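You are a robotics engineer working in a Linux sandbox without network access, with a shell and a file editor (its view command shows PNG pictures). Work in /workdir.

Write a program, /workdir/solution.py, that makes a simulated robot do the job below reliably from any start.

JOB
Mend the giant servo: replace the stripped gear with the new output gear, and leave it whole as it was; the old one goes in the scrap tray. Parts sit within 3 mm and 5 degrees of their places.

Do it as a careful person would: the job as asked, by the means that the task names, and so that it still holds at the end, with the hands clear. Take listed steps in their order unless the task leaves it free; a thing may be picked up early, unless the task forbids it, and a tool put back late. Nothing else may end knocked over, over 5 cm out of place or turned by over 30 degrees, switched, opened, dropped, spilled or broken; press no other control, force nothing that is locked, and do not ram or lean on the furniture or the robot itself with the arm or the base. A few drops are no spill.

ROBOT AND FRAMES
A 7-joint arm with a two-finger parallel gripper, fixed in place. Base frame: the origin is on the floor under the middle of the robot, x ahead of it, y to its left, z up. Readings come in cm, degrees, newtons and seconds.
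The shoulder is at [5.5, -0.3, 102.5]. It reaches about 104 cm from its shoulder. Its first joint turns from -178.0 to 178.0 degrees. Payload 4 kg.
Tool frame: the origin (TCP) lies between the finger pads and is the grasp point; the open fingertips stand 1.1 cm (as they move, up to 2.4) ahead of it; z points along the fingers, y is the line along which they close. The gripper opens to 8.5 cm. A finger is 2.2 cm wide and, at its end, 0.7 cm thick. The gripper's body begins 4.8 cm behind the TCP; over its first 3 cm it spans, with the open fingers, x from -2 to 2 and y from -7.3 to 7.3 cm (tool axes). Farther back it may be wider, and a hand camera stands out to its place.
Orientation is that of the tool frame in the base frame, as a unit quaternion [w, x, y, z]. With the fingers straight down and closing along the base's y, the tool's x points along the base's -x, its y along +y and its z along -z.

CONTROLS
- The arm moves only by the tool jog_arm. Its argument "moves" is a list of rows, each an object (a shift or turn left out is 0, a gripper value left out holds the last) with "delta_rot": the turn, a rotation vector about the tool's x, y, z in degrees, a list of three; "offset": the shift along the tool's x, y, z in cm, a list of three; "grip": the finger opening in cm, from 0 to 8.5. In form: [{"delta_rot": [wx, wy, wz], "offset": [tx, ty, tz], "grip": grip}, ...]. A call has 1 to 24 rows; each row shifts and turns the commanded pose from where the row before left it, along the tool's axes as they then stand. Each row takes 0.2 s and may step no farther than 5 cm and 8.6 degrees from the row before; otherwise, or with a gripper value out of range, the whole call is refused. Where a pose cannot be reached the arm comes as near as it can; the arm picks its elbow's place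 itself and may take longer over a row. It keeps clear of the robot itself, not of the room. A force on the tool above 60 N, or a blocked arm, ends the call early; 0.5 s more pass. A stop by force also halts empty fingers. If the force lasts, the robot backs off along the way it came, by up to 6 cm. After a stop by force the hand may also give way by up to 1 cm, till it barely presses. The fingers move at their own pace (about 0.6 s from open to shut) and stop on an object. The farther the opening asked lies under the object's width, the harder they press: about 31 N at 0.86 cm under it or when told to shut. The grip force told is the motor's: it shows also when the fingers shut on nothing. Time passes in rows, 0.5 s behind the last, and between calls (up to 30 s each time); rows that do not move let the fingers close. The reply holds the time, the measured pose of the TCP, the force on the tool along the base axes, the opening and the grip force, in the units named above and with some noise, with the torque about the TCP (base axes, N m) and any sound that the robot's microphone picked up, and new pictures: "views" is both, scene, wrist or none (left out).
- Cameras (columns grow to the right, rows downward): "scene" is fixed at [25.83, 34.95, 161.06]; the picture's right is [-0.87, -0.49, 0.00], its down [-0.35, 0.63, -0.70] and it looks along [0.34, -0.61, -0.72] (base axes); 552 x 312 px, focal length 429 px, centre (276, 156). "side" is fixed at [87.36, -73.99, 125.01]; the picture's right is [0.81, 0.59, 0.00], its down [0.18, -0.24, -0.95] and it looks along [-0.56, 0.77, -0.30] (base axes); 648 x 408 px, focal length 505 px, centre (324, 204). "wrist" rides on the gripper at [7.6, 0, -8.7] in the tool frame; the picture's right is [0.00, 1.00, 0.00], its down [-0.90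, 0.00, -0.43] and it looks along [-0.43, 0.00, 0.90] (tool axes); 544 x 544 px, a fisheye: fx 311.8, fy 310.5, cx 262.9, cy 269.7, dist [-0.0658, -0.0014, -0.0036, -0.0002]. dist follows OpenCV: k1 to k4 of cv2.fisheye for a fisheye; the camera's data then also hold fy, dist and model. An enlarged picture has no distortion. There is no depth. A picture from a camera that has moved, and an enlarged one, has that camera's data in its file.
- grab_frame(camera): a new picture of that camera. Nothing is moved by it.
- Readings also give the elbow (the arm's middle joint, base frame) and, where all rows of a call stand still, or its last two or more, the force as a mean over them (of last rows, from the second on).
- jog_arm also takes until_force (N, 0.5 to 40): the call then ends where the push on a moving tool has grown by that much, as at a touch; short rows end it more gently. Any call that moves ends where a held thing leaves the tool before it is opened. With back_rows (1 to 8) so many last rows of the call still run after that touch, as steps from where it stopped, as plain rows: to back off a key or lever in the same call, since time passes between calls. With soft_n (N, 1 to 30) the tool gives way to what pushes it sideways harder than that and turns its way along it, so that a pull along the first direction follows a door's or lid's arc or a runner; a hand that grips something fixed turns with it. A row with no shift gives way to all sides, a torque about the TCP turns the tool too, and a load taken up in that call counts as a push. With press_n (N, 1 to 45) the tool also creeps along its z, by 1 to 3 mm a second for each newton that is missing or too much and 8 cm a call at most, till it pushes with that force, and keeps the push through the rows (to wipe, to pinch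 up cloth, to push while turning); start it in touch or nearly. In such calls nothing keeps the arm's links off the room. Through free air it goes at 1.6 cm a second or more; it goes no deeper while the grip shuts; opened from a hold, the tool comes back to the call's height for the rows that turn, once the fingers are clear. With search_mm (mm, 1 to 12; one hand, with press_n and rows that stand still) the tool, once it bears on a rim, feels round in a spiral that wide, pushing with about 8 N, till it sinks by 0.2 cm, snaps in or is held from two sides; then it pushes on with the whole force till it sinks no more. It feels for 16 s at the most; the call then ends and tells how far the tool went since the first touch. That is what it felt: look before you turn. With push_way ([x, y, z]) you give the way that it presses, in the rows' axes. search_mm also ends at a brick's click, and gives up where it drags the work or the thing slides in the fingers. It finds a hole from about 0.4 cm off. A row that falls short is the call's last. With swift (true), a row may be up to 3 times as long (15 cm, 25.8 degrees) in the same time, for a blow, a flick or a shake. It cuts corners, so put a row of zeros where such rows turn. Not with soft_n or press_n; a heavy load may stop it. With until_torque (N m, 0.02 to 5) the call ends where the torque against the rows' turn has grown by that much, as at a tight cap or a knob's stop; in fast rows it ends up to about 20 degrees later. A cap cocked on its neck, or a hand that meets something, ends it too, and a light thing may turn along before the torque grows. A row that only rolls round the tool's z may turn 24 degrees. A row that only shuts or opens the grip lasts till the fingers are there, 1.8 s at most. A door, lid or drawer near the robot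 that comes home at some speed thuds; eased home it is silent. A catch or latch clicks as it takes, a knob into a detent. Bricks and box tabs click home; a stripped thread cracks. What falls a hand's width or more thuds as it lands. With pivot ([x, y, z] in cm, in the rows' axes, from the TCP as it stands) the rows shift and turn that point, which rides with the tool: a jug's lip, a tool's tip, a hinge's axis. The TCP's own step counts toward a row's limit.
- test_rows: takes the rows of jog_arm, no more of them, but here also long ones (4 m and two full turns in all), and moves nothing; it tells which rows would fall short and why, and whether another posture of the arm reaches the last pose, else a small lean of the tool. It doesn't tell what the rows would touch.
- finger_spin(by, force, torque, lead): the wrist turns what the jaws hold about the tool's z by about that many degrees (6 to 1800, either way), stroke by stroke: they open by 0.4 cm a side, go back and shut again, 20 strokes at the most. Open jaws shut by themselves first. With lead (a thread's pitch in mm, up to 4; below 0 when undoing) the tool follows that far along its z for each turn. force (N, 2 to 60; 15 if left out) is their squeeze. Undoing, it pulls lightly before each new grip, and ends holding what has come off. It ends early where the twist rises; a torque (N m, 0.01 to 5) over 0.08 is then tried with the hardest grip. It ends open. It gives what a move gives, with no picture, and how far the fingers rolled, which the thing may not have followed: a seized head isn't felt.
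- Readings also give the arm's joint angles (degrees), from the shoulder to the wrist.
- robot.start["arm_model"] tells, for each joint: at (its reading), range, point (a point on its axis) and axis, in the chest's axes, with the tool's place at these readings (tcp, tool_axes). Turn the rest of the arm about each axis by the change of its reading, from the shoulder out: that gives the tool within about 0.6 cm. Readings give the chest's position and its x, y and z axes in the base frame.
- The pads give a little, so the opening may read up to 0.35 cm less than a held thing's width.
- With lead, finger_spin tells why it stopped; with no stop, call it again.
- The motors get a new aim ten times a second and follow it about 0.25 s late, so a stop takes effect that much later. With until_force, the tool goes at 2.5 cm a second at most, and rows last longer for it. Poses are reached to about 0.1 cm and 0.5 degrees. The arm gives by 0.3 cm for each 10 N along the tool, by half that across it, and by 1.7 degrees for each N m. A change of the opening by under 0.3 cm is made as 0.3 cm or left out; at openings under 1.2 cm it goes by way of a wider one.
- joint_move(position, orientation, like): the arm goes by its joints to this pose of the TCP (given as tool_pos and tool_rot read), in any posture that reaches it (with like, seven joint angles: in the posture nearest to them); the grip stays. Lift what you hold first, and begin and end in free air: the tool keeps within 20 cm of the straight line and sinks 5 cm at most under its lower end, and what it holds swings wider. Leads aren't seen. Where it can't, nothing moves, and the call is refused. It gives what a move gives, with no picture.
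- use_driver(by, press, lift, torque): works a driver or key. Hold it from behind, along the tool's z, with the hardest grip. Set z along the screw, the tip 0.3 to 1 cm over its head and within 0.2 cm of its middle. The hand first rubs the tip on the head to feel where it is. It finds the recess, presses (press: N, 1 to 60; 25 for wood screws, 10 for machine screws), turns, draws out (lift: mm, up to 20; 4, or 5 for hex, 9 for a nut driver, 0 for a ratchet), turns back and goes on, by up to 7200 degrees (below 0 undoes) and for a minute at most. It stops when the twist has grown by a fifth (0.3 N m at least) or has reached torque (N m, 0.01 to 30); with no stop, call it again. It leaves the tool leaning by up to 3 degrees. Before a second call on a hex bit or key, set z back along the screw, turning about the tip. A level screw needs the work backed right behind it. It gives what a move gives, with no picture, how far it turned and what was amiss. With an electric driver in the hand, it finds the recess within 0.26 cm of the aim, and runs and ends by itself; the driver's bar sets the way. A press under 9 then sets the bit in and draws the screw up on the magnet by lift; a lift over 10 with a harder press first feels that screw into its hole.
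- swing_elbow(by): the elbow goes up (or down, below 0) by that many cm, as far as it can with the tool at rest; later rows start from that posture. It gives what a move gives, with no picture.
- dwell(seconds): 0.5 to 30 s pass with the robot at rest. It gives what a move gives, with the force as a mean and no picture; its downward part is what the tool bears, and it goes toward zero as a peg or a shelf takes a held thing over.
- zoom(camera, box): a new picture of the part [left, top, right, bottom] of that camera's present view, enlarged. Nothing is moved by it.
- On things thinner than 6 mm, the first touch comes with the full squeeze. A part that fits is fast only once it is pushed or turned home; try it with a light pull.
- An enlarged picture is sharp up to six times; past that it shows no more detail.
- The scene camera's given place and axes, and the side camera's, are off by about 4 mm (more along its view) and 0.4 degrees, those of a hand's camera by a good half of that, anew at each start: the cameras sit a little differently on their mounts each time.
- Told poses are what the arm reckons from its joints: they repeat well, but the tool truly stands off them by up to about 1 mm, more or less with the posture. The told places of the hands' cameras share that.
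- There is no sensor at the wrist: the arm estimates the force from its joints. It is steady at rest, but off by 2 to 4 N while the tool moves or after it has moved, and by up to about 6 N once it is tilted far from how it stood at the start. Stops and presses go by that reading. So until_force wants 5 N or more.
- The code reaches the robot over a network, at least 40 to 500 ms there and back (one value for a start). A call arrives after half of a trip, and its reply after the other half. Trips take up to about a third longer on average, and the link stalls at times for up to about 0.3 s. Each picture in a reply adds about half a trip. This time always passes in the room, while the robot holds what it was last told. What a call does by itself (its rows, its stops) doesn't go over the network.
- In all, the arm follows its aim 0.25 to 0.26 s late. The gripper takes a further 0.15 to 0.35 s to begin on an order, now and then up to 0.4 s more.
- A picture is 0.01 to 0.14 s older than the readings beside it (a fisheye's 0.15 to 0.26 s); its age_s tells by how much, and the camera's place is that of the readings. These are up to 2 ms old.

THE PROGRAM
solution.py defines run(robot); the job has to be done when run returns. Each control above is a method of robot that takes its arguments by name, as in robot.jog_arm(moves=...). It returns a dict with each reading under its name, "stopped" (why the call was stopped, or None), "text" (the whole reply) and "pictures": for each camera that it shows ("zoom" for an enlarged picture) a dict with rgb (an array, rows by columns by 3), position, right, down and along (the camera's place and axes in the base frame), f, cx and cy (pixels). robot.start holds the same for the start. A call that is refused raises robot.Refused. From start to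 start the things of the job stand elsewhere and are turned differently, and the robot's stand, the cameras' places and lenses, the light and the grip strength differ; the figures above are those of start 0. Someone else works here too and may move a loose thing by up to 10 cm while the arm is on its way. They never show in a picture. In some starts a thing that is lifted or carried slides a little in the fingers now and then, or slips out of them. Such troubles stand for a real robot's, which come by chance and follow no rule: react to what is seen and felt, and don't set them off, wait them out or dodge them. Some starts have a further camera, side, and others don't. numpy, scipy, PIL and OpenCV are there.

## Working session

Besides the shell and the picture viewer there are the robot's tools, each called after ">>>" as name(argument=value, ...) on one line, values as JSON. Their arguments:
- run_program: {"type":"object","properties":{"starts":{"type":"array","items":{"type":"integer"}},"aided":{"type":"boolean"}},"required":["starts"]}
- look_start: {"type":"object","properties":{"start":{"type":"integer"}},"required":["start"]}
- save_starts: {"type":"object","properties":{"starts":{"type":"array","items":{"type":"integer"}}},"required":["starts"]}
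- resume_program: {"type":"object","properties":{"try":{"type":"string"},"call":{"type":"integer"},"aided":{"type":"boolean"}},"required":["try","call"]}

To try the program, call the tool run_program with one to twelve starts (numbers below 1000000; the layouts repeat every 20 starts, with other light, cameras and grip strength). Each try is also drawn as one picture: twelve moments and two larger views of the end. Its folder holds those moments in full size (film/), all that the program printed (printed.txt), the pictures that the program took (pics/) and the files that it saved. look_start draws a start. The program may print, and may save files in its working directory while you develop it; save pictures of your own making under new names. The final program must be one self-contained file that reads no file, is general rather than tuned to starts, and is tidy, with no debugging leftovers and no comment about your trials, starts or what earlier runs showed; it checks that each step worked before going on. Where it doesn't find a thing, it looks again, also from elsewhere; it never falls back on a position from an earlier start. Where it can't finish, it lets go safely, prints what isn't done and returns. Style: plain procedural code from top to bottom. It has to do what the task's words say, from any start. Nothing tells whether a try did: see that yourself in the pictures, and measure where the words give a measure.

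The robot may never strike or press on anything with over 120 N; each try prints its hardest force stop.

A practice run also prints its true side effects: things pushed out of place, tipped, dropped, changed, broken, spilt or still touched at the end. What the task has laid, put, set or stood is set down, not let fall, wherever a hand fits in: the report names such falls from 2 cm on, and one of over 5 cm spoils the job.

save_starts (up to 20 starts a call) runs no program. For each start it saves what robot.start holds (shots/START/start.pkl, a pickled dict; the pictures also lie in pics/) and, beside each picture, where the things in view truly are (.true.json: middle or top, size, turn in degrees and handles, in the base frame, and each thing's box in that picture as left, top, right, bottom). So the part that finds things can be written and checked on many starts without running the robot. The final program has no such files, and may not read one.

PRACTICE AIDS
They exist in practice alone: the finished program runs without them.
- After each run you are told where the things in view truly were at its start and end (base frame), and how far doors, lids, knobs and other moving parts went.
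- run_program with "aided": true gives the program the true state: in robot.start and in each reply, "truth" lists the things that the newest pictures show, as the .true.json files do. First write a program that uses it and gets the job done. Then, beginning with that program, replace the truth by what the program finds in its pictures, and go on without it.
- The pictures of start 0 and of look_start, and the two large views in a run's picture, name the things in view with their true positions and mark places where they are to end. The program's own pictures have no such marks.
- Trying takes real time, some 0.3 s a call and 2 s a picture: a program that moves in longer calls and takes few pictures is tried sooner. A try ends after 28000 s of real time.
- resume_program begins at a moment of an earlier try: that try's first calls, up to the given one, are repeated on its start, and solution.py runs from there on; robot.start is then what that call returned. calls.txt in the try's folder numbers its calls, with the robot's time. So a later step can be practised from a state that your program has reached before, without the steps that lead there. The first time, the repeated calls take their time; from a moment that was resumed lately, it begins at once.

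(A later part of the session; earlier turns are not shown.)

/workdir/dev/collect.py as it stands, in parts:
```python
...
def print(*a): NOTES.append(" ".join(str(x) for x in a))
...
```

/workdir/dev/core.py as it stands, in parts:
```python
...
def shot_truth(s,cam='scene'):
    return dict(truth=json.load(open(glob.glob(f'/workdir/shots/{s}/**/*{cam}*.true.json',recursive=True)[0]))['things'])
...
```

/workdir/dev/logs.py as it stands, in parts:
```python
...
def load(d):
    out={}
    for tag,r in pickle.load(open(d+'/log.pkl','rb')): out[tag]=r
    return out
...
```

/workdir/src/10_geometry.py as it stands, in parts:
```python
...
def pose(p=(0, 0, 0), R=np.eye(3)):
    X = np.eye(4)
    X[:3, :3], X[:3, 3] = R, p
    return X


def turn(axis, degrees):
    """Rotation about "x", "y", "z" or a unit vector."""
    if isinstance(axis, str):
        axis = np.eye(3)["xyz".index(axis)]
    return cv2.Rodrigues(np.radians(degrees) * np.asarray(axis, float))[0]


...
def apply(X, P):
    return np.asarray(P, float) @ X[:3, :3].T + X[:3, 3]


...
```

```bash
cd /workdir && cat dev/collect.py && cat dev/core.py dev/logs.py dev/v.py dev/sheet.py && ls runs && ls runs/008_* | head -40
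```

```text
import numpy as np, cv2, pickle
from scipy.spatial.transform import Rotation as Rot
S = {}; LOG = []; NOTES = []
def print(*a): NOTES.append(" ".join(str(x) for x in a))
def rz(a): return Rot.from_euler("z", a, degrees=True).as_matrix()
def wrap(a): return (a + 180) % 360 - 180
def rot_of(r):
    w, x, y, z = r["tool_rot"]
    return Rot.from_quat([x, y, z, w]).as_matrix()
def hand(psi): return rz(psi) @ np.diag([1.0, -1.0, -1.0])
def az(p): return np.degrees(np.arctan2(p[1], p[0] - 6))
def head(R): return np.degrees(np.arctan2(R[0, 1], -R[1, 1]))
def note(tag, r):
    ex = [l[:120] for l in r["text"].split("\n") if not l.startswith(("t:", "tool_", "ft_force", "wrist_t", "finger_gap", "grip_force", "joint", "elbow", "chest", "mean", "stopped in"))]
    if ex or r["stopped"] or tag[0] == "!": print(tag, r["tool_pos"], r["ft_force"], r["finger_gap"], r["t"], (r["stopped"] or "")[:110], ex)
def goto(robot, p, R=None, grip=None, step=4.0, turn=8.0, still=0, tag="goto", **kw):
    p0, R0 = S["p"], S["R"]; p = np.array(p, float)
    if R is None: R = R0
    j7 = S["r"]["joint angles"][6]
    now = j7 + wrap(head(R0) - az(p0) - j7)
    dpsi = az(p) + wrap(head(R) - az(p)) - az(p0) - now
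    rv = Rot.from_matrix((rz(dpsi) @ R0).T @ R).as_rotvec(degrees=True)
    n = int(max(1, np.ceil(np.linalg.norm(p - p0) / step), np.ceil((abs(dpsi) + np.linalg.norm(rv)) / turn)))
    Rs = [rz(dpsi * i / n) @ R0 @ Rot.from_rotvec(rv * i / n, degrees=True).as_matrix() for i in range(n + 1)]
    rows = []
    for i in range(n):
        row = {"offset": (Rs[i].T @ (p - p0) / n).tolist(), "delta_rot": Rot.from_matrix(Rs[i].T @ Rs[i + 1]).as_rotvec(degrees=True).tolist()}
        if grip is not None: row["grip"] = grip
        rows.append(row)
    rows += [{"offset": [0, 0, 0]}] * still
    for i in range(0, len(rows), 24):
        r = robot.jog_arm(moves=rows[i:i + 24], **kw); S["r"] = r
        note(tag, r)
        if r["stopped"]: break
    S["p"], S["R"] = p, R
    if r["stopped"] or "out of reach" in r["text"]:
        S["p"] = np.array(r["tool_pos"]); 
        if abs(dpsi) > 1: S["R"] = rot_of(r)
    return r
def grip(robot, g):
    r = robot.jog_arm(moves=[{"grip": g}]); S["r"] = r; note("grip", r); return r
def project(c, P):
    d = np.atleast_2d(P) - c["position"]
    x, y, z = d @ c["right"], d @ c["down"], d @ c["along"]
    rr = np.hypot(x, y) + 1e-12; th = np.arctan2(rr, z); k = c["dist"]
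    td = th * (1 + k[0] * th**2 + k[1] * th**4 + k[2] * th**6 + k[3] * th**8)
    return np.stack([c["cx"] + c["f"] * td * x / rr, c["cy"] + c["fy"] * td * y / rr], -1)
T = {}
def keep(tag, r):
    LOG.append((tag, r))
    for a in r["truth"]:
        if "centre" in a and a["name"] in ("output gear", "gear cover", "output arm", "stripped gear", "scrap tray", "spare part peg"):
            o = T.get(a["name"])
            if o and a["name"] != S.get("held") and (np.linalg.norm(np.subtract(o["centre"], a["centre"])) > 0.25 or abs(o["tilt"] - a["tilt"]) > 3): print("MOVED", tag, a["name"], o["centre"], o["yaw"], o["tilt"], "->", a["centre"], a["yaw"], a["tilt"], r["t"])
            T[a["name"]] = a
def shot(robot, tag, P=None, half=3):
    r = robot.grab_frame(camera="wrist"); keep(tag + ".full", r)
    if P is None: return
    c = r["pictures"]["wrist"]; u, v = project(c, P)[0]
    h = max(45, half * 312 / np.linalg.norm(P - c["position"]))
    keep(tag, robot.zoom(camera="wrist", box=[int(max(0, u - h)), int(max(0, v - h)), int(min(544, u + h)), int(min(544, v + h))]))
def C(n): return np.array(T[n]["centre"])
def inhand(tag):
    a = T[S["held"]]; R = rot_of(S["r"])
    print("  inhand", tag, S["held"], np.round(R.T @ (a["centre"] - np.array(S["r"]["tool_pos"])), 1), "yaw", round(wrap(a["yaw"] - head(R))), "tilt", a["tilt"], "gap", S["r"]["finger_gap"])
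def best(p, psi): return min((psi, psi + 180), key=lambda a: abs(wrap(a - az(p))) + (0.1 if a != psi else 0) - (60 if a == psi else 0))
def pick(robot, n, psi, dz, op, half, tag):
    off = -1.6 * rz(psi)[:, 0] if n == "output arm" else np.zeros(3)
    goto(robot, [*S["p"][:2], 102])
    goto(robot, [*C(n)[:2], 102], hand(psi), grip=op); shot(robot, tag + ".high", C(n), half)
    goto(robot, C(n) + [0, 0, dz + 4.5] if C(n)[2] < 90 and n != "output gear" or C(n)[2] > 90 else [*C(n)[:2], 98], still=1); shot(robot, tag + ".hover", C(n), half)
    goto(robot, [*(C(n) + off)[:2], S["p"][2]])
    goto(robot, C(n) + off + [0, 0, dz], step=1.5, still=1)
    grip(robot, 0); S["held"] = n; shot(robot, tag + ".gripped", C(n), half); inhand("gripped")
    goto(robot, S["p"] + [0, 0, 2], step=0.4); goto(robot, [*S["p"][:2], 102], step=2)
    shot(robot, tag + ".lifted", S["p"] - off - [0, 0, dz], half); inhand("lifted")
def place(robot, xy, z, op, tag):
    goto(robot, [*xy, 102], step=3); shot(robot, tag + ".carried"); inhand("carried")
    goto(robot, [*xy, z + 1], step=2); goto(robot, [*xy, z - 1], step=0.25, until_force=6, tag="place")
    grip(robot, op); shot(robot, tag + ".placed"); S["held"] = None; goto(robot, [*xy, 102], step=2)
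def fit_on(robot, home, psi, dz, rise, op, half, force, tag):
    n = S["held"]
    off = -1.6 * rz(psi)[:, 0] if n == "output arm" else np.zeros(3)
    goto(robot, home + off + [0, 0, dz + rise + 2], hand(psi), step=3)
    goto(robot, home + off + [0, 0, dz + rise], step=1, still=1); shot(robot, tag + ".over", S["p"] - off - [0, 0, dz], half); inhand("over")
    if np.linalg.norm((home - C(n))[:2]) > 1.5: raise SystemExit
    goto(robot, S["p"] + [*(home - C(n))[:2], 0], still=1)
    r = goto(robot, S["p"] - [0, 0, rise + 1], step=0.25, until_force=6, tag="!ins")
    shot(robot, tag + ".on", home, half); print("   at", T[n]["centre"], T[n]["yaw"], T[n]["tilt"])
    grip(robot, op); S["held"] = None
    top = home[2] + (0.65 if n == "output arm" else 1.55)
    goto(robot, [*S["p"][:2], top + 4.2], step=2); shot(robot, tag + ".loose", home, half)
    if force and C(n)[2] < home[2] + 0.35:
        goto(robot, [*home[:2], top + 4.2], grip=0 if n == "output arm" else 1.3, still=3)
        goto(robot, [*home[:2], top + 2], step=0.25, until_force=6, tag="!touch")
        for f in (14, 18, 22, 26, 30, 34):
            r = robot.jog_arm(moves=[{"offset": [0, 0, 0]}] * 6, press_n=f); note("!press%d" % f, r)
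            if "snap" in r["text"]: break
        r = robot.jog_arm(moves=[{"offset": [0, 0, 0]}] * 10, press_n=2); note("!ease", r); S["p"] = np.array(r["tool_pos"]); S["r"] = r
        goto(robot, [*home[:2], top + 6], step=2)
    grip(robot, 8.5); shot(robot, tag + ".home", home, half)
def run(robot):
    try: job(robot)
    except SystemExit: print("LOST")
    finally:
        pickle.dump(LOG, open("log.pkl", "wb")); open("notes.txt", "w").write("\n".join(NOTES) + "\n")
def job(robot):
    r = robot.start; S.update(r=r, p=np.array(r["tool_pos"]), R=rot_of(r)); keep("start", r)
    cov, arm, sy = C("gear cover"), C("output arm"), T["gear cover"]["yaw"]
    pa, pc = best(cov, sy + 90), best(cov, sy)
    goto(robot, [*(cov[:2] - rz(pa)[:2, 0] * 0), 118], hand(pa), still=1, tag="!over"); print(S["r"]["joint angles"]); shot(robot, "overview", cov, 22)
    for k, psi in enumerate((pa, pa + (60 if wrap(pc - pa) < 0 else -60), pc)):
        goto(robot, cov + [0, 0, 11], hand(psi), still=1); shot(robot, "servo%d" % k, cov + rz(sy) @ [0, -1, -3], 7)
    spots = [cov + rz(sy) @ [x, y, 0] for x, y in ((-13, -7), (-20, -7), (-20, 1), (-27, -6), (-20, 8), (-27, 2), (12, -6), (-12, 8))]
    spots = [s for s in spots if all(np.linalg.norm((s - C(n))[:2]) > 7.5 for n in ("output gear", "spare part peg") if n in T)]
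    s1 = spots[0]; s2 = next(s for s in spots if np.linalg.norm(s - s1) > 9)
    pick(robot, "output arm", pa, 2.1, 3.2, 3.3, "arm"); place(robot, s1[:2], 88.8, 3.2, "arm")
    pick(robot, "gear cover", pc, 1.8, 5.5, 4, "cover"); place(robot, s2[:2], 89.3, 5.5, "cover")
    goto(robot, cov + [0, 0, 8], hand(pc), still=1); shot(robot, "open", cov - [0, 0, 2], 7)
    old = C("stripped gear")
    pick(robot, "stripped gear", pc, 2.45, 2.8, 2, "old"); goto(robot, [*C("scrap tray")[:2], 102]); shot(robot, "tray", C("scrap tray"), 6); place(robot, C("scrap tray")[:2], 89.6, 2.6, "old")
    d = rz(-sy) @ (C("output gear") - cov)
    pg = pc if abs(d[0]) > 6 else (sy + 90 if d[1] > 0 else sy - 90)
    if abs(wrap(pg - az(cov))) > 150: pg += 180
    pick(robot, "output gear", pg, 2.45, 3.6, 2, "new")
    if T["output gear"]["tilt"] > 4:
        s3 = next(s for s in spots if np.linalg.norm(s - s1) > 6.9 and np.linalg.norm(s - s2) > 6.9)
        place(robot, s3[:2], 89.4, 3, "new"); pick(robot, "output gear", pg, 2.45, 3.6, 2, "new3")
    if T["output gear"]["tilt"] < 5: fit_on(robot, old, pc, 2.45, 3.0, 2.6, 2, 0, "new")
    else: place(robot, s3[:2], 89.4, 3, "new")
    pick(robot, "gear cover", pc, 1.8, 5.5, 4, "cover2"); fit_on(robot, cov, pc, 1.8, 4.5, 5.5, 4, 26, "cover2")
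    pick(robot, "output arm", pa, 2.1, 3.2, 3.3, "arm2"); fit_on(robot, arm, pa, 2.1, 1.5, 3.2, 3.3, 26, "arm2")
    goto(robot, cov + [0, 0, 11], still=1); shot(robot, "end", cov, 7)
    print("END", {k: (v["centre"], v["yaw"], v["tilt"]) for k, v in T.items()})
import glob, sys
HEAD='''from itertools import product
import cv2
import numpy as np
from numpy.linalg import inv, norm
from scipy.optimize import least_squares
from scipy.spatial.transform import Rotation
'''
exec(HEAD)
for _f in sorted(glob.glob('/workdir/src/[1-9]*.py')): exec(compile(open(_f).read(),_f,'exec'))
from logs import load, pic as getpic, sheet
def overlay(pic, shape, M, col=(255,0,255), im=None):
    im = pic['rgb'].copy() if im is None else im
    seen, uv, n, sc = edges_in_view(pic, shape, M)
    for p in uv: cv2.circle(im, (int(round(p[0]*8)), int(round(p[1]*8))), 9, col, -1, cv2.LINE_AA, 3)
    return im
def truth(r, name):
    for a in r['truth']:
        if a['name']==name and 'centre' in a: return a
import pickle, json, time
def shot_truth(s,cam='scene'):
    return dict(truth=json.load(open(glob.glob(f'/workdir/shots/{s}/**/*{cam}*.true.json',recursive=True)[0]))['things'])
RUNS=sorted(glob.glob('/workdir/runs/007_*')+glob.glob('/workdir/runs/008_*'))
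CAL=pickle.load(open('/workdir/dev/cal.pkl','rb')) if glob.glob('/workdir/dev/cal.pkl') else {}
CAL={('/workdir/'+k if not k.startswith('/') else k):v for k,v in CAL.items()}
NOMCAM=pose([7.6,0,-8.7],np.array([[0,1,0],[-.902,0,-.431],[-.431,0,.902]]).T)
def prep(d,L,k,gap=8.5):
    p=dict(getpic(L[k])); C=CAL[d][0]; told=told_camera(p); p['camera']=told@C; p['tool']=told@inv(NOMCAM)
    p['blockers']=placed(hand_solids(gap),inv(NOMCAM@C)); return p
def draw_solids(p,solids,im=None,col=(0,255,0)):
    im=p['rgb'].copy() if im is None else im
    for f,c in solids:
        pts=np.vstack([c[i]+(c[j]-c[i])*t for i in range(len(c)) for j in range(i) for t in (0,.25,.5,.75,1)]); pts=pts[pts[:,2]>0.5]
        if len(pts): cv2.polylines(im,[cv2.convexHull(np.clip(project(p,pts),-3000,3000).astype(np.int32))],True,col,1,cv2.LINE_AA)
    return im

HEIGHT={'output gear':1.4,'stripped gear':1.4,'gear cover':3.05,'output arm':1.3}
SH={'output gear':GEAR,'stripped gear':GEAR,'gear cover':COVER,'output arm':ARM}
def true_pose(a):
    return pose(np.array(a['centre'])-[0,0,HEIGHT[a['name']]/2],turn('z',a['yaw']+(90 if a['name']=='output arm' else 0)))
def wood_of(d,L): return wood_colour(prep(d,L,'overview.full'),CAL[d][1])
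def sh_err(X,a):
    return np.round(apply(X,[0,0,HEIGHT[a['name']]/2])-a['centre'],2), round(between(X[:3,2],np.array([0,0,1.]))), a['tilt'], round(wrap(heading(X[:,0])-a['yaw']))
import pickle, glob, numpy as np, cv2
def load(d):
    out={}
    for tag,r in pickle.load(open(d+'/log.pkl','rb')): out[tag]=r
    return out
def pic(r): 
    p=r['pictures']; return p.get('zoom') or p['wrist']
def sheet(items,out,cols,size):
    ims=[]
    for lab,im in items:
        h,w=im.shape[:2]; s=size/max(h,w)
        im=cv2.resize(np.ascontiguousarray(im[:,:,::-1]),(int(w*s),int(h*s)),interpolation=cv2.INTER_AREA if s<1 else cv2.INTER_CUBIC)
        c=np.zeros((size,size,3),np.uint8); c[:im.shape[0],:im.shape[1]]=im
        cv2.putText(c,lab,(3,14),0,0.45,(0,255,255),1); ims.append(c)
    while len(ims)%cols: ims.append(np.zeros_like(ims[0]))
    cv2.imwrite(out,np.vstack([np.hstack(ims[i:i+cols]) for i in range(0,len(ims),cols)]))
import sys; sys.path.insert(0,'dev')
from logs import *
d=sys.argv[1]; L=load(d); tags=sys.argv[4:]
sheet([(t,pic(L[t])['rgb']) for t in tags],'dev/s.png',int(sys.argv[2]),int(sys.argv[3]))
import sys, cv2, numpy as np
out=sys.argv[1]; cols=int(sys.argv[2]); size=int(sys.argv[3]); fs=sys.argv[4:]
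ims=[]
for f in fs:
    im=cv2.imread(f); h,w=im.shape[:2]; s=size/max(h,w)
    im=cv2.resize(im,(int(w*s),int(h*s)),interpolation=cv2.INTER_AREA if s<1 else cv2.INTER_CUBIC)
    c=np.zeros((size,size,3),np.uint8); c[:im.shape[0],:im.shape[1]]=im
    lab='/'.join(f.split('/')[-3:]).replace('pics/','').replace('.png','')
    cv2.putText(c,lab,(3,14),0,0.45,(0,255,255),1); ims.append(c)
while len(ims)%cols: ims.append(np.zeros_like(ims[0]))
cv2.imwrite(out,np.vstack([np.hstack(ims[i:i+cols]) for i in range(0,len(ims),cols)]))
002_start0
003_start0
004_start0
005_start0
006_start0
007_start1
007_start4
008_start14
008_start16
008_start18
008_start19
008_start2
008_start3
008_start7
008_start9
runs/008_start14:
calls.txt
film
film.png
log.pkl
notes.txt
pics
printed.txt
solution.py

runs/008_start16:
calls.txt
film
film.png
log.pkl
notes.txt
pics
printed.txt
solution.py

runs/008_start18:
calls.txt
film
film.png
log.pkl
notes.txt
pics
printed.txt
solution.py

runs/008_start19:
calls.txt
film
film.png
log.pkl
notes.txt
pics
printed.txt
solution.py
```

View /workdir/start0/pics/000_side.png

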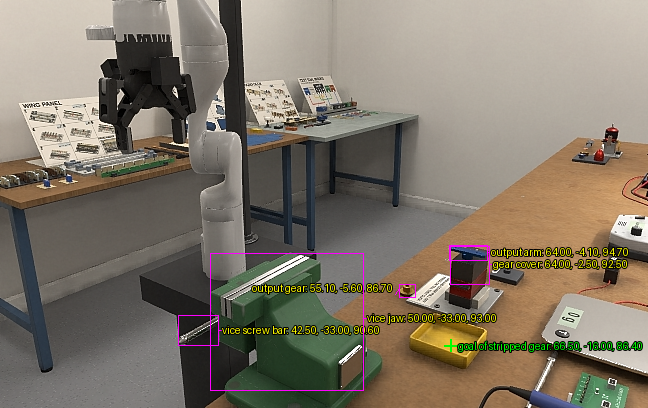

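View /workdir/dev/scenes0.png

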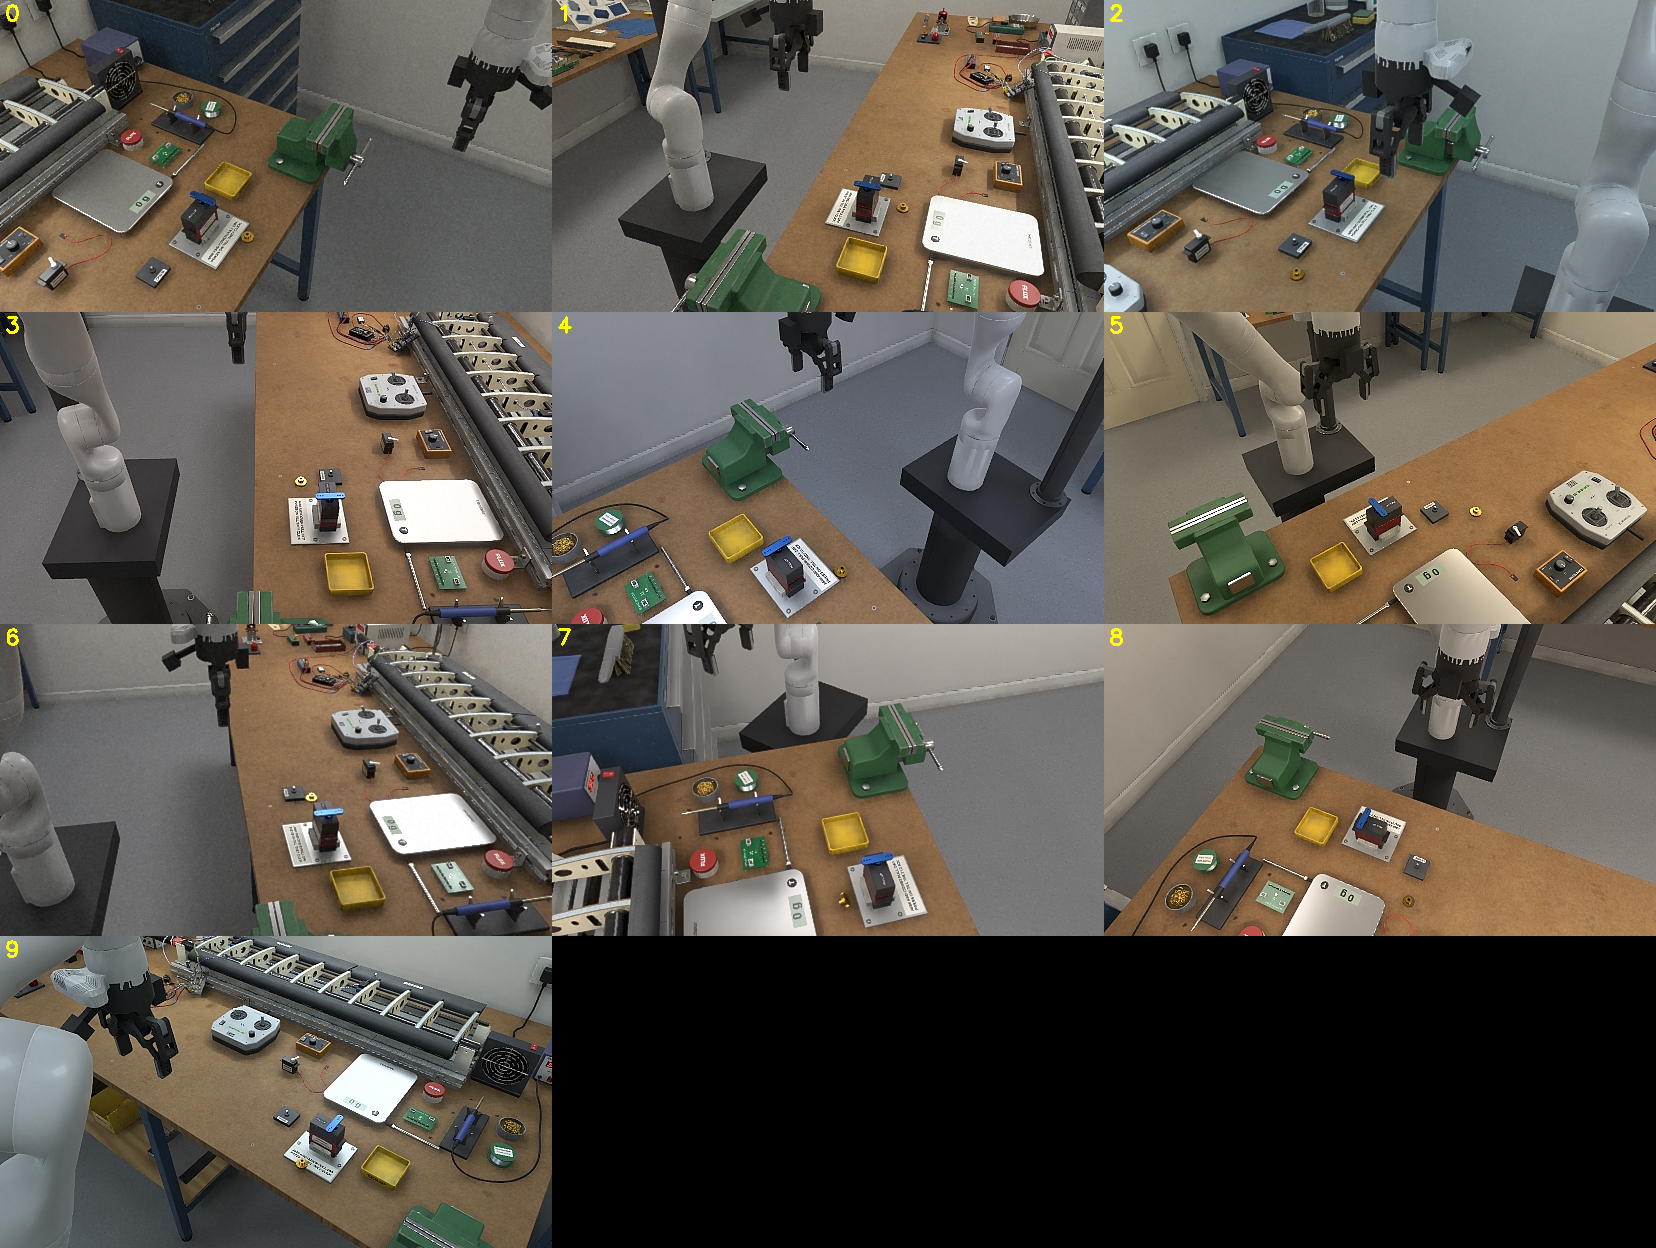

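```bash
cd /workdir && python3 -c "
import pickle,glob
s=pickle.load(open('shots/0/start.pkl','rb'))
print(s.keys()); print(s['arm_model']); print({k:(list(v.keys())) for k,v in s['pictures'].items()})
print(s['text'][:1500])
"; cat runs/008_start7/notes.txt | cut -c1-260 | head -70
```

```text
dict_keys(['stopped', 'text', 't', 'tool_pos', 'tool_rot', 'ft_force', 'wrist_torque', 'finger_gap', 'grip_force', 'joint angles', 'elbow', 'chest position', 'chest axes', 'pictures', 'arm_model'])
{'at': [-57.94, 3.69, 0.26, 90.02, -0.04, 86.25, -121.86], 'range': [[-175.0, 175.0], [-126.0, 126.0], [-175.0, 175.0], [2.0, 145.0], [-175.0, 175.0], [-117.0, 117.0], [-175.0, 175.0]], 'point': [[6.0, 0.0, -12.84], [5.54, -0.29, 0.0], [5.72, -1.77, 20.99], [6.98, -2.58, 41.99], [18.49, -19.93, 40.64], [24.07, -28.9, 39.95], [24.1, -28.9, 23.2]], 'axis': [[0.0, 0.0, 1.0], [0.8475, 0.5308, 0.0], [-0.0342, 0.0546, -0.9979], [0.8499, 0.527, -0.0003], [-0.5258, 0.8481, 0.0648], [0.8499, 0.5269, 0.0003], [-0.0006, 0.0004, 1.0]], 'slides': [False, False, False, False, False, False, False], 'tcp': [24.11, -28.9, 9.0], 'tool_axes': [[-1.0, 0.0011, -0.0006], [0.0011, 1.0, -0.0004], [0.0006, -0.0004, -1.0]]}
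{'scene': ['position', 'right', 'down', 'along', 'f', 'cx', 'cy', 'age_s', 'rgb'], 'wrist': ['position', 'right', 'down', 'along', 'f', 'cx', 'cy', 'fy', 'dist', 'model', 'age_s', 'rgb'], 'side': ['position', 'right', 'down', 'along', 'f', 'cx', 'cy', 'age_s', 'rgb']}
t: 0.0
tool_pos: [24.11, -28.9, 111.47]
tool_rot: [0.0, 0.001, 1.0, 0.0]
ft_force: [0.0, 0.0, 0.0]
wrist_torque: [0.0, 0.0, 0.0]
finger_gap: 8.51
grip_force: 0.1
joint angles: [-57.9, 3.7, 0.3, 90.0, 0.0, 86.2, -121.9]
elbow: [7.0, -2.58, 144.49]
chest position: [-0.01, 0.01, 102.49]
chest axes: [[1.0, -0.0002, 0.0], [0.0002, 1.0, 0.0], [0.0, 0.0, 1.0]]
!over [43.01, -41.01, 118.2] [0.3, -0.1, -0.5] 8.53 2.6  ['out of reach, approached as far as the arm can: row 8 (row 8: joint 6 at its end (1 is at the shoulder); short by 1.9 cm']
[-48.1, 40.4, 0.4, 21.8, -0.4, 117.5, -97.9]
  inhand gripped output arm [ 1.5 -0.   2.1] yaw -90 tilt 0 gap 1.4
goto [51.95, -41.4, 98.87] [-1.4, -2.0, -2.1] 1.4 26.5  ['heard: pop']
  inhand lifted output arm [ 1.5 -0.   2. ] yaw -90 tilt 0 gap 1.4
goto [56.84, -43.6, 102.0] [0.6, -1.5, -0.5] 1.4 30.0  ['out of reach, approached as far as the arm can: row 3 (row 3: joint 4 at its end (1 is at the shoulder); short by 2.4 cm']
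  inhand carried output arm [1.4 0.  2.1] yaw -90 tilt 0 gap 1.4
goto [57.84, -43.94, 100.28] [0.0, 0.1, 0.2] 1.4 35.5  ['out of reach, approached as far as the arm can: row 2 (row 2: joint 4 at its end (1 is at the shoulder); short by 2.1 cm']
place [58.74, -44.36, 98.65] [-1.0, -0.2, -0.2] 1.4 38.6  ['out of reach, approached as far as the arm can: row 9 (row 9: joint 4 at its end (1 is at the shoulder); short by 0.4 cm']
place [59.52, -44.68, 97.22] [0.5, -0.8, 0.3] 1.4 41.3  ['out of reach, approached as far as the arm can: row 8 (row 8: joint 4 at its end (1 is at the shoulder); short by 0.4 cm']
place [60.31, -44.95, 95.75] [0.1, -0.8, 0.9] 1.4 43.9  ['out of reach, approached as far as the arm can: row 8 (row 8: joint 4 at its end (1 is at the shoulder); short by 0.4 cm']
goto [60.39, -44.98, 95.98] [-1.1, 0.0, -0.2] 3.17 47.0  ['out of reach, approached as far as the arm can: row 1 (row 1: joint 4 at its end (1 is at the shoulder); short by 1.6 cm']
goto [60.21, -44.87, 96.92] [2.0, 0.4, -2.6] 3.17 48.5  ['out of reach, approached as far as the arm can: row 1 (row 1: joint 4 at its end (1 is at the shoulder); short by 2.1 cm']
  inhand gripped gear cover [-0.2 -0.   1.4] yaw -180 tilt 0 gap 3.38
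goto [52.06, -43.54, 95.94] [0.5, -1.6, -0.8] 3.38 60.6  ['heard: pop']
  inhand lifted gear cover [-0.3 -0.   1.4] yaw -180 tilt 0 gap 3.38
goto [55.48, -47.36, 101.81] [-1.0, -3.0, -1.8] 3.38 64.2  ['out of reach, approached as far as the arm can: row 2 (row 2: joint 4 at its end (1 is at the shoulder); short by 0.3 cm']
  inhand carried gear cover [-0.2  0.1  1.4] yaw -180 tilt 0 gap 3.38
goto [55.62, -47.58, 101.54] [-1.0, -2.8, -2.0] 3.38 65.7  ['out of reach, approached as far as the arm can: row 1 (row 1: joint 4 at its end (1 is at the shoulder); short by 1.5 cm']
place [56.02, -48.01, 100.83] [1.0, -1.9, -3.5] 3.38 67.8  ['out of reach, approached as far as the arm can: row 5 (row 5: joint 4 at its end (1 is at the shoulder); short by 0.4 cm']
place [56.33, -48.4, 100.07] [-0.8, -0.5, 0.4] 3.38 69.8  ['out of reach, approached as far as the arm can: row 5 (row 5: joint 4 at its end (1 is at the shoulder); short by 0.4 cm']
place [56.78, -48.82, 99.32] [1.9, -1.7, -0.6] 3.38 71.9  ['out of reach, approached as far as the arm can: row 5 (row 5: joint 4 at its end (1 is at the shoulder); short by 0.4 cm']
place [57.1, -49.23, 98.66] [-0.4, -0.5, -0.9] 3.38 74.1  ['out of reach, approached as far as the arm can: row 5 (row 5: joint 4 at its end (1 is at the shoulder); short by 0.4 cm']
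goto [57.16, -49.32, 98.66] [-0.2, 0.3, -0.2] 5.47 76.8  ['out of reach, approached as far as the arm can: row 1 (row 1: joint 4 at its end (1 is at the shoulder); short by 1.7 cm']
```

```bash
cd /workdir && python3 - <<'E'
import sys; sys.path.insert(0,'dev')
from core import *
for s in range(20):
    T=shot_truth(s)['truth']
    d={a['name']:a for a in T if 'centre' in a}
    c=d['gear cover']; S=pose([*c['centre'][:2],86],turn('z',c['yaw']))
    st=pickle.load(open(f'shots/{s}/start.pkl','rb'))
    f=lambda n: (np.round(apply(inv(S),d[n]['centre']),1).tolist(), d[n]['yaw']-c['yaw'], d[n]['tilt']) if n in d else None
    print(s,c['centre'][:2],c['yaw'],'gear',f('output gear'),'tray',f('scrap tray'),'arm',f('output arm')[1], 'tool',st['tool_pos'])
print([ (a['name'],a.get('centre'),a.get('size')) for a in shot_truth(0)['truth']])
E
```

```text
0 [64.0, -2.5] -90.0 gear ([3.1, -8.9, 0.7], 226.0, 0) tray None arm 0.0 tool [24.11, -28.9, 111.47]
1 [54.0, -2.5] -90.0 gear ([-4.0, 7.1, 0.7], 114.0, 0) tray ([13.5, 2.5, 1.0], 0.0, 0) arm 0.0 tool [37.63, -0.9, 115.43]
2 [54.0, 2.5] -90.0 gear ([-18.0, -2.0, 0.7], 46.0, 0) tray ([13.5, 2.5, 1.0], 0.0, 0) arm 0.0 tool [34.97, 13.88, 113.98]
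3 [54.0, -12.5] -90.0 gear ([-11.3, -4.4, 0.7], -20.0, 0) tray None arm 0.0 tool [37.37, 4.24, 117.2]
4 [64.0, 2.5] -90.0 gear ([-4.9, -8.9, 1.0], 213.0, 16) tray ([13.5, 2.5, 1.0], 0.0, 0) arm 0.0 tool [42.74, -17.11, 111.42]
5 [49.0, 2.5] -90.0 gear ([-20.5, 7.8, 0.7], -55.0, 0) tray ([13.5, 2.5, 1.0], 0.0, 0) arm 0.0 tool [37.59, 0.92, 114.71]
6 [64.0, -7.5] -90.0 gear ([-14.7, 0.9, 0.7], 7.0, 0) tray ([13.5, 2.5, 1.0], 0.0, 0) arm 0.0 tool [45.8, 4.87, 111.49]
7 [52.0, -43.5] 135.0 gear ([-0.6, 6.4, 0.9], 12.0, 122) tray None arm 0.0 tool [16.24, -33.94, 119.13]
8 [59.0, -2.5] -90.0 gear ([-13.5, 10.4, 0.7], 138.0, 0) tray ([13.5, 2.5, 1.0], 0.0, 0) arm 0.0 tool [42.3, 7.03, 116.23]
9 [64.0, -12.5] -90.0 gear ([-1.3, -7.3, 1.3], 94.0, 0) tray None arm 0.0 tool [37.09, 6.27, 120.15]
10 [59.0, -17.5] -90.0 gear ([-10.7, -7.0, 0.7], 92.0, 0) tray ([13.5, 2.5, 1.0], 0.0, 0) arm 0.0 tool [40.05, -22.61, 115.69]
11 [59.0, 2.5] -90.0 gear ([-21.1, 7.7, 0.7], -40.0, 0) tray ([13.5, 2.5, 1.0], 0.0, 0) arm 0.0 tool [43.06, 16.1, 111.43]
12 [54.0, -2.5] -90.0 gear ([5.3, -7.5, 1.3], 13.0, 0) tray ([13.5, 2.5, 1.0], 0.0, 0) arm 0.0 tool [35.26, -29.42, 111.46]
13 [64.0, -17.5] -90.0 gear ([-1.5, -5.6, 1.3], 130.0, 0) tray None arm 0.0 tool [37.01, 6.77, 117.64]
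14 [64.0, -2.5] -90.0 gear ([0.9, 3.9, 1.3], 157.0, 0) tray None arm 0.0 tool [42.11, 18.48, 111.48]
15 [64.0, -12.5] -90.0 gear ([-3.1, -5.2, 1.3], 201.0, 0) tray ([13.5, 2.5, 1.0], 0.0, 0) arm 0.0 tool [36.28, -28.26, 111.52]
16 [69.0, -7.5] -90.0 gear ([-16.9, 7.3, 0.7], 4.0, 0) tray None arm 0.0 tool [33.49, 17.15, 113.44]
17 [69.0, -2.5] -90.0 gear ([-14.7, -1.6, 0.7], 35.0, 0) tray None arm 0.0 tool [30.58, -21.97, 121.18]
18 [64.0, -7.5] -90.0 gear ([7.4, -7.2, 1.0], -43.0, 16) tray None arm 0.0 tool [38.56, 25.0, 111.41]
19 [54.0, -2.5] -90.0 gear ([-16.6, 3.0, 1.2], 224.0, 27) tray None arm 0.0 tool [30.12, 22.53, 120.97]
[('output gear', [55.1, -5.6, 86.7], [2.4, 2.4, 1.4]), ('gear cover', [64.0, -2.5, 92.5], [6.8, 3.4, 3.0]), ('output arm', [64.0, -4.1, 94.7], [1.6, 5.6, 1.3]), ('scrap tray', None, [7.2, 7.2]), ('vice screw bar', [42.5, -33.0, 90.6], None), ('vice jaw', [50.0, -33.0, 93.0], None)]
```

```bash
cd /workdir && python3 dev/v.py runs/008_start14 4 480 open old.hover old.gripped new.high new.hover new.gripped new.over new.on tray.full old.placed.full cover2.over arm2.over && cut -c1-200 runs/008_start14/notes.txt | tail -32
```

```text
  inhand carried output arm [ 1.6 -0.   2.2] yaw -90 tilt 1 gap 1.4
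place [56.96, 10.44, 88.76] [0.3, 1.8, 3.3] 1.4 32.9 stopped in row 7: the force on the tool changed by as much as was asked; the commanded pose now lies on the ro []
  inhand gripped gear cover [0.1 0.  1.8] yaw 0 tilt 0 gap 3.41
goto [64.0, -2.45, 96.35] [-0.1, 0.5, 0.2] 3.41 46.9  ['heard: pop']
  inhand lifted gear cover [ 0.  -0.   1.8] yaw 0 tilt 0 gap 3.41
  inhand carried gear cover [0.  0.1 1.7] yaw 0 tilt 0 gap 3.41
place [64.97, 17.56, 89.24] [0.1, 1.4, 2.4] 3.41 54.4 stopped in row 7: the force on the tool changed by as much as was asked; the commanded pose now lies on the ro []
  inhand gripped stripped gear [-0.  -0.   2.5] yaw 0 tilt 1 gap 1.4
  inhand lifted stripped gear [ 0.  -0.   2.4] yaw 0 tilt 1 gap 1.4
  inhand carried stripped gear [0.  0.  2.4] yaw 0 tilt 1 gap 1.4
place [66.51, -16.01, 89.6] [0.3, 3.2, 2.2] 1.4 77.0 stopped in row 8: the force on the tool changed by as much as was asked; the commanded pose now lies on the ro []
  inhand gripped output gear [0.  0.  2.4] yaw 67 tilt 1 gap 1.27
  inhand lifted output gear [ 0.1 -0.   2.3] yaw 67 tilt 1 gap 1.27
  inhand over output gear [0.  0.  2.4] yaw 68 tilt 1 gap 1.27
!ins [64.04, -4.05, 95.4] [0.4, 2.8, 3.1] 1.27 103.3 stopped in row 15: the force on the tool changed by as much as was asked; the commanded pose now lies on the r []
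   at [64.0, -4.1, 93.0] -22.0 1
  inhand gripped gear cover [ 0.  -0.   1.8] yaw 0 tilt 0 gap 3.41
  inhand lifted gear cover [-0.1 -0.   1.7] yaw 0 tilt 0 gap 3.41
  inhand over gear cover [0.  0.  1.7] yaw 0 tilt 0 gap 3.41
!ins [64.06, -2.46, 94.37] [-2.0, 2.3, -0.3] 3.41 129.8 stopped in row 21: the force on the tool changed by as much as was asked; the commanded pose now lies on the r []
   at [64.0, -2.5, 92.7] -90.0 0
!touch [63.94, -2.46, 96.59] [-0.9, 1.1, 2.7] 1.23 136.9 stopped in row 9: the force on the tool changed by as much as was asked; the commanded pose now lies on the ro []
!press14 [63.97, -2.47, 96.54] [-3.8, 1.2, 14.5] 1.27 138.7  []
!press18 [63.98, -2.46, 96.55] [-5.1, 1.4, 18.7] 1.33 140.5  []
!press22 [63.99, -2.47, 96.53] [-6.0, 1.5, 22.8] 1.33 142.3  []
!press26 [63.98, -2.5, 96.42] [-6.6, 2.2, 25.5] 1.36 144.1  ['heard: snap']
!ease [63.95, -2.49, 96.47] [0.1, 1.6, 1.7] 1.23 146.7  []
  inhand gripped output arm [ 1.6 -0.1  2. ] yaw -89 tilt 0 gap 1.4
  inhand lifted output arm [ 1.6 -0.   2.1] yaw -90 tilt 1 gap 1.4
  inhand over output arm [1.7 0.  2.1] yaw -90 tilt 1 gap 1.4
!ins [62.37, -4.1, 97.45] [-0.6, 0.5, 1.1] 1.4 169.3 stopped in row 6: the force on the tool changed by as much as was asked; the commanded pose now lies on the ro []
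   at [64.0, -4.1, 95.4] -90.0 1
```

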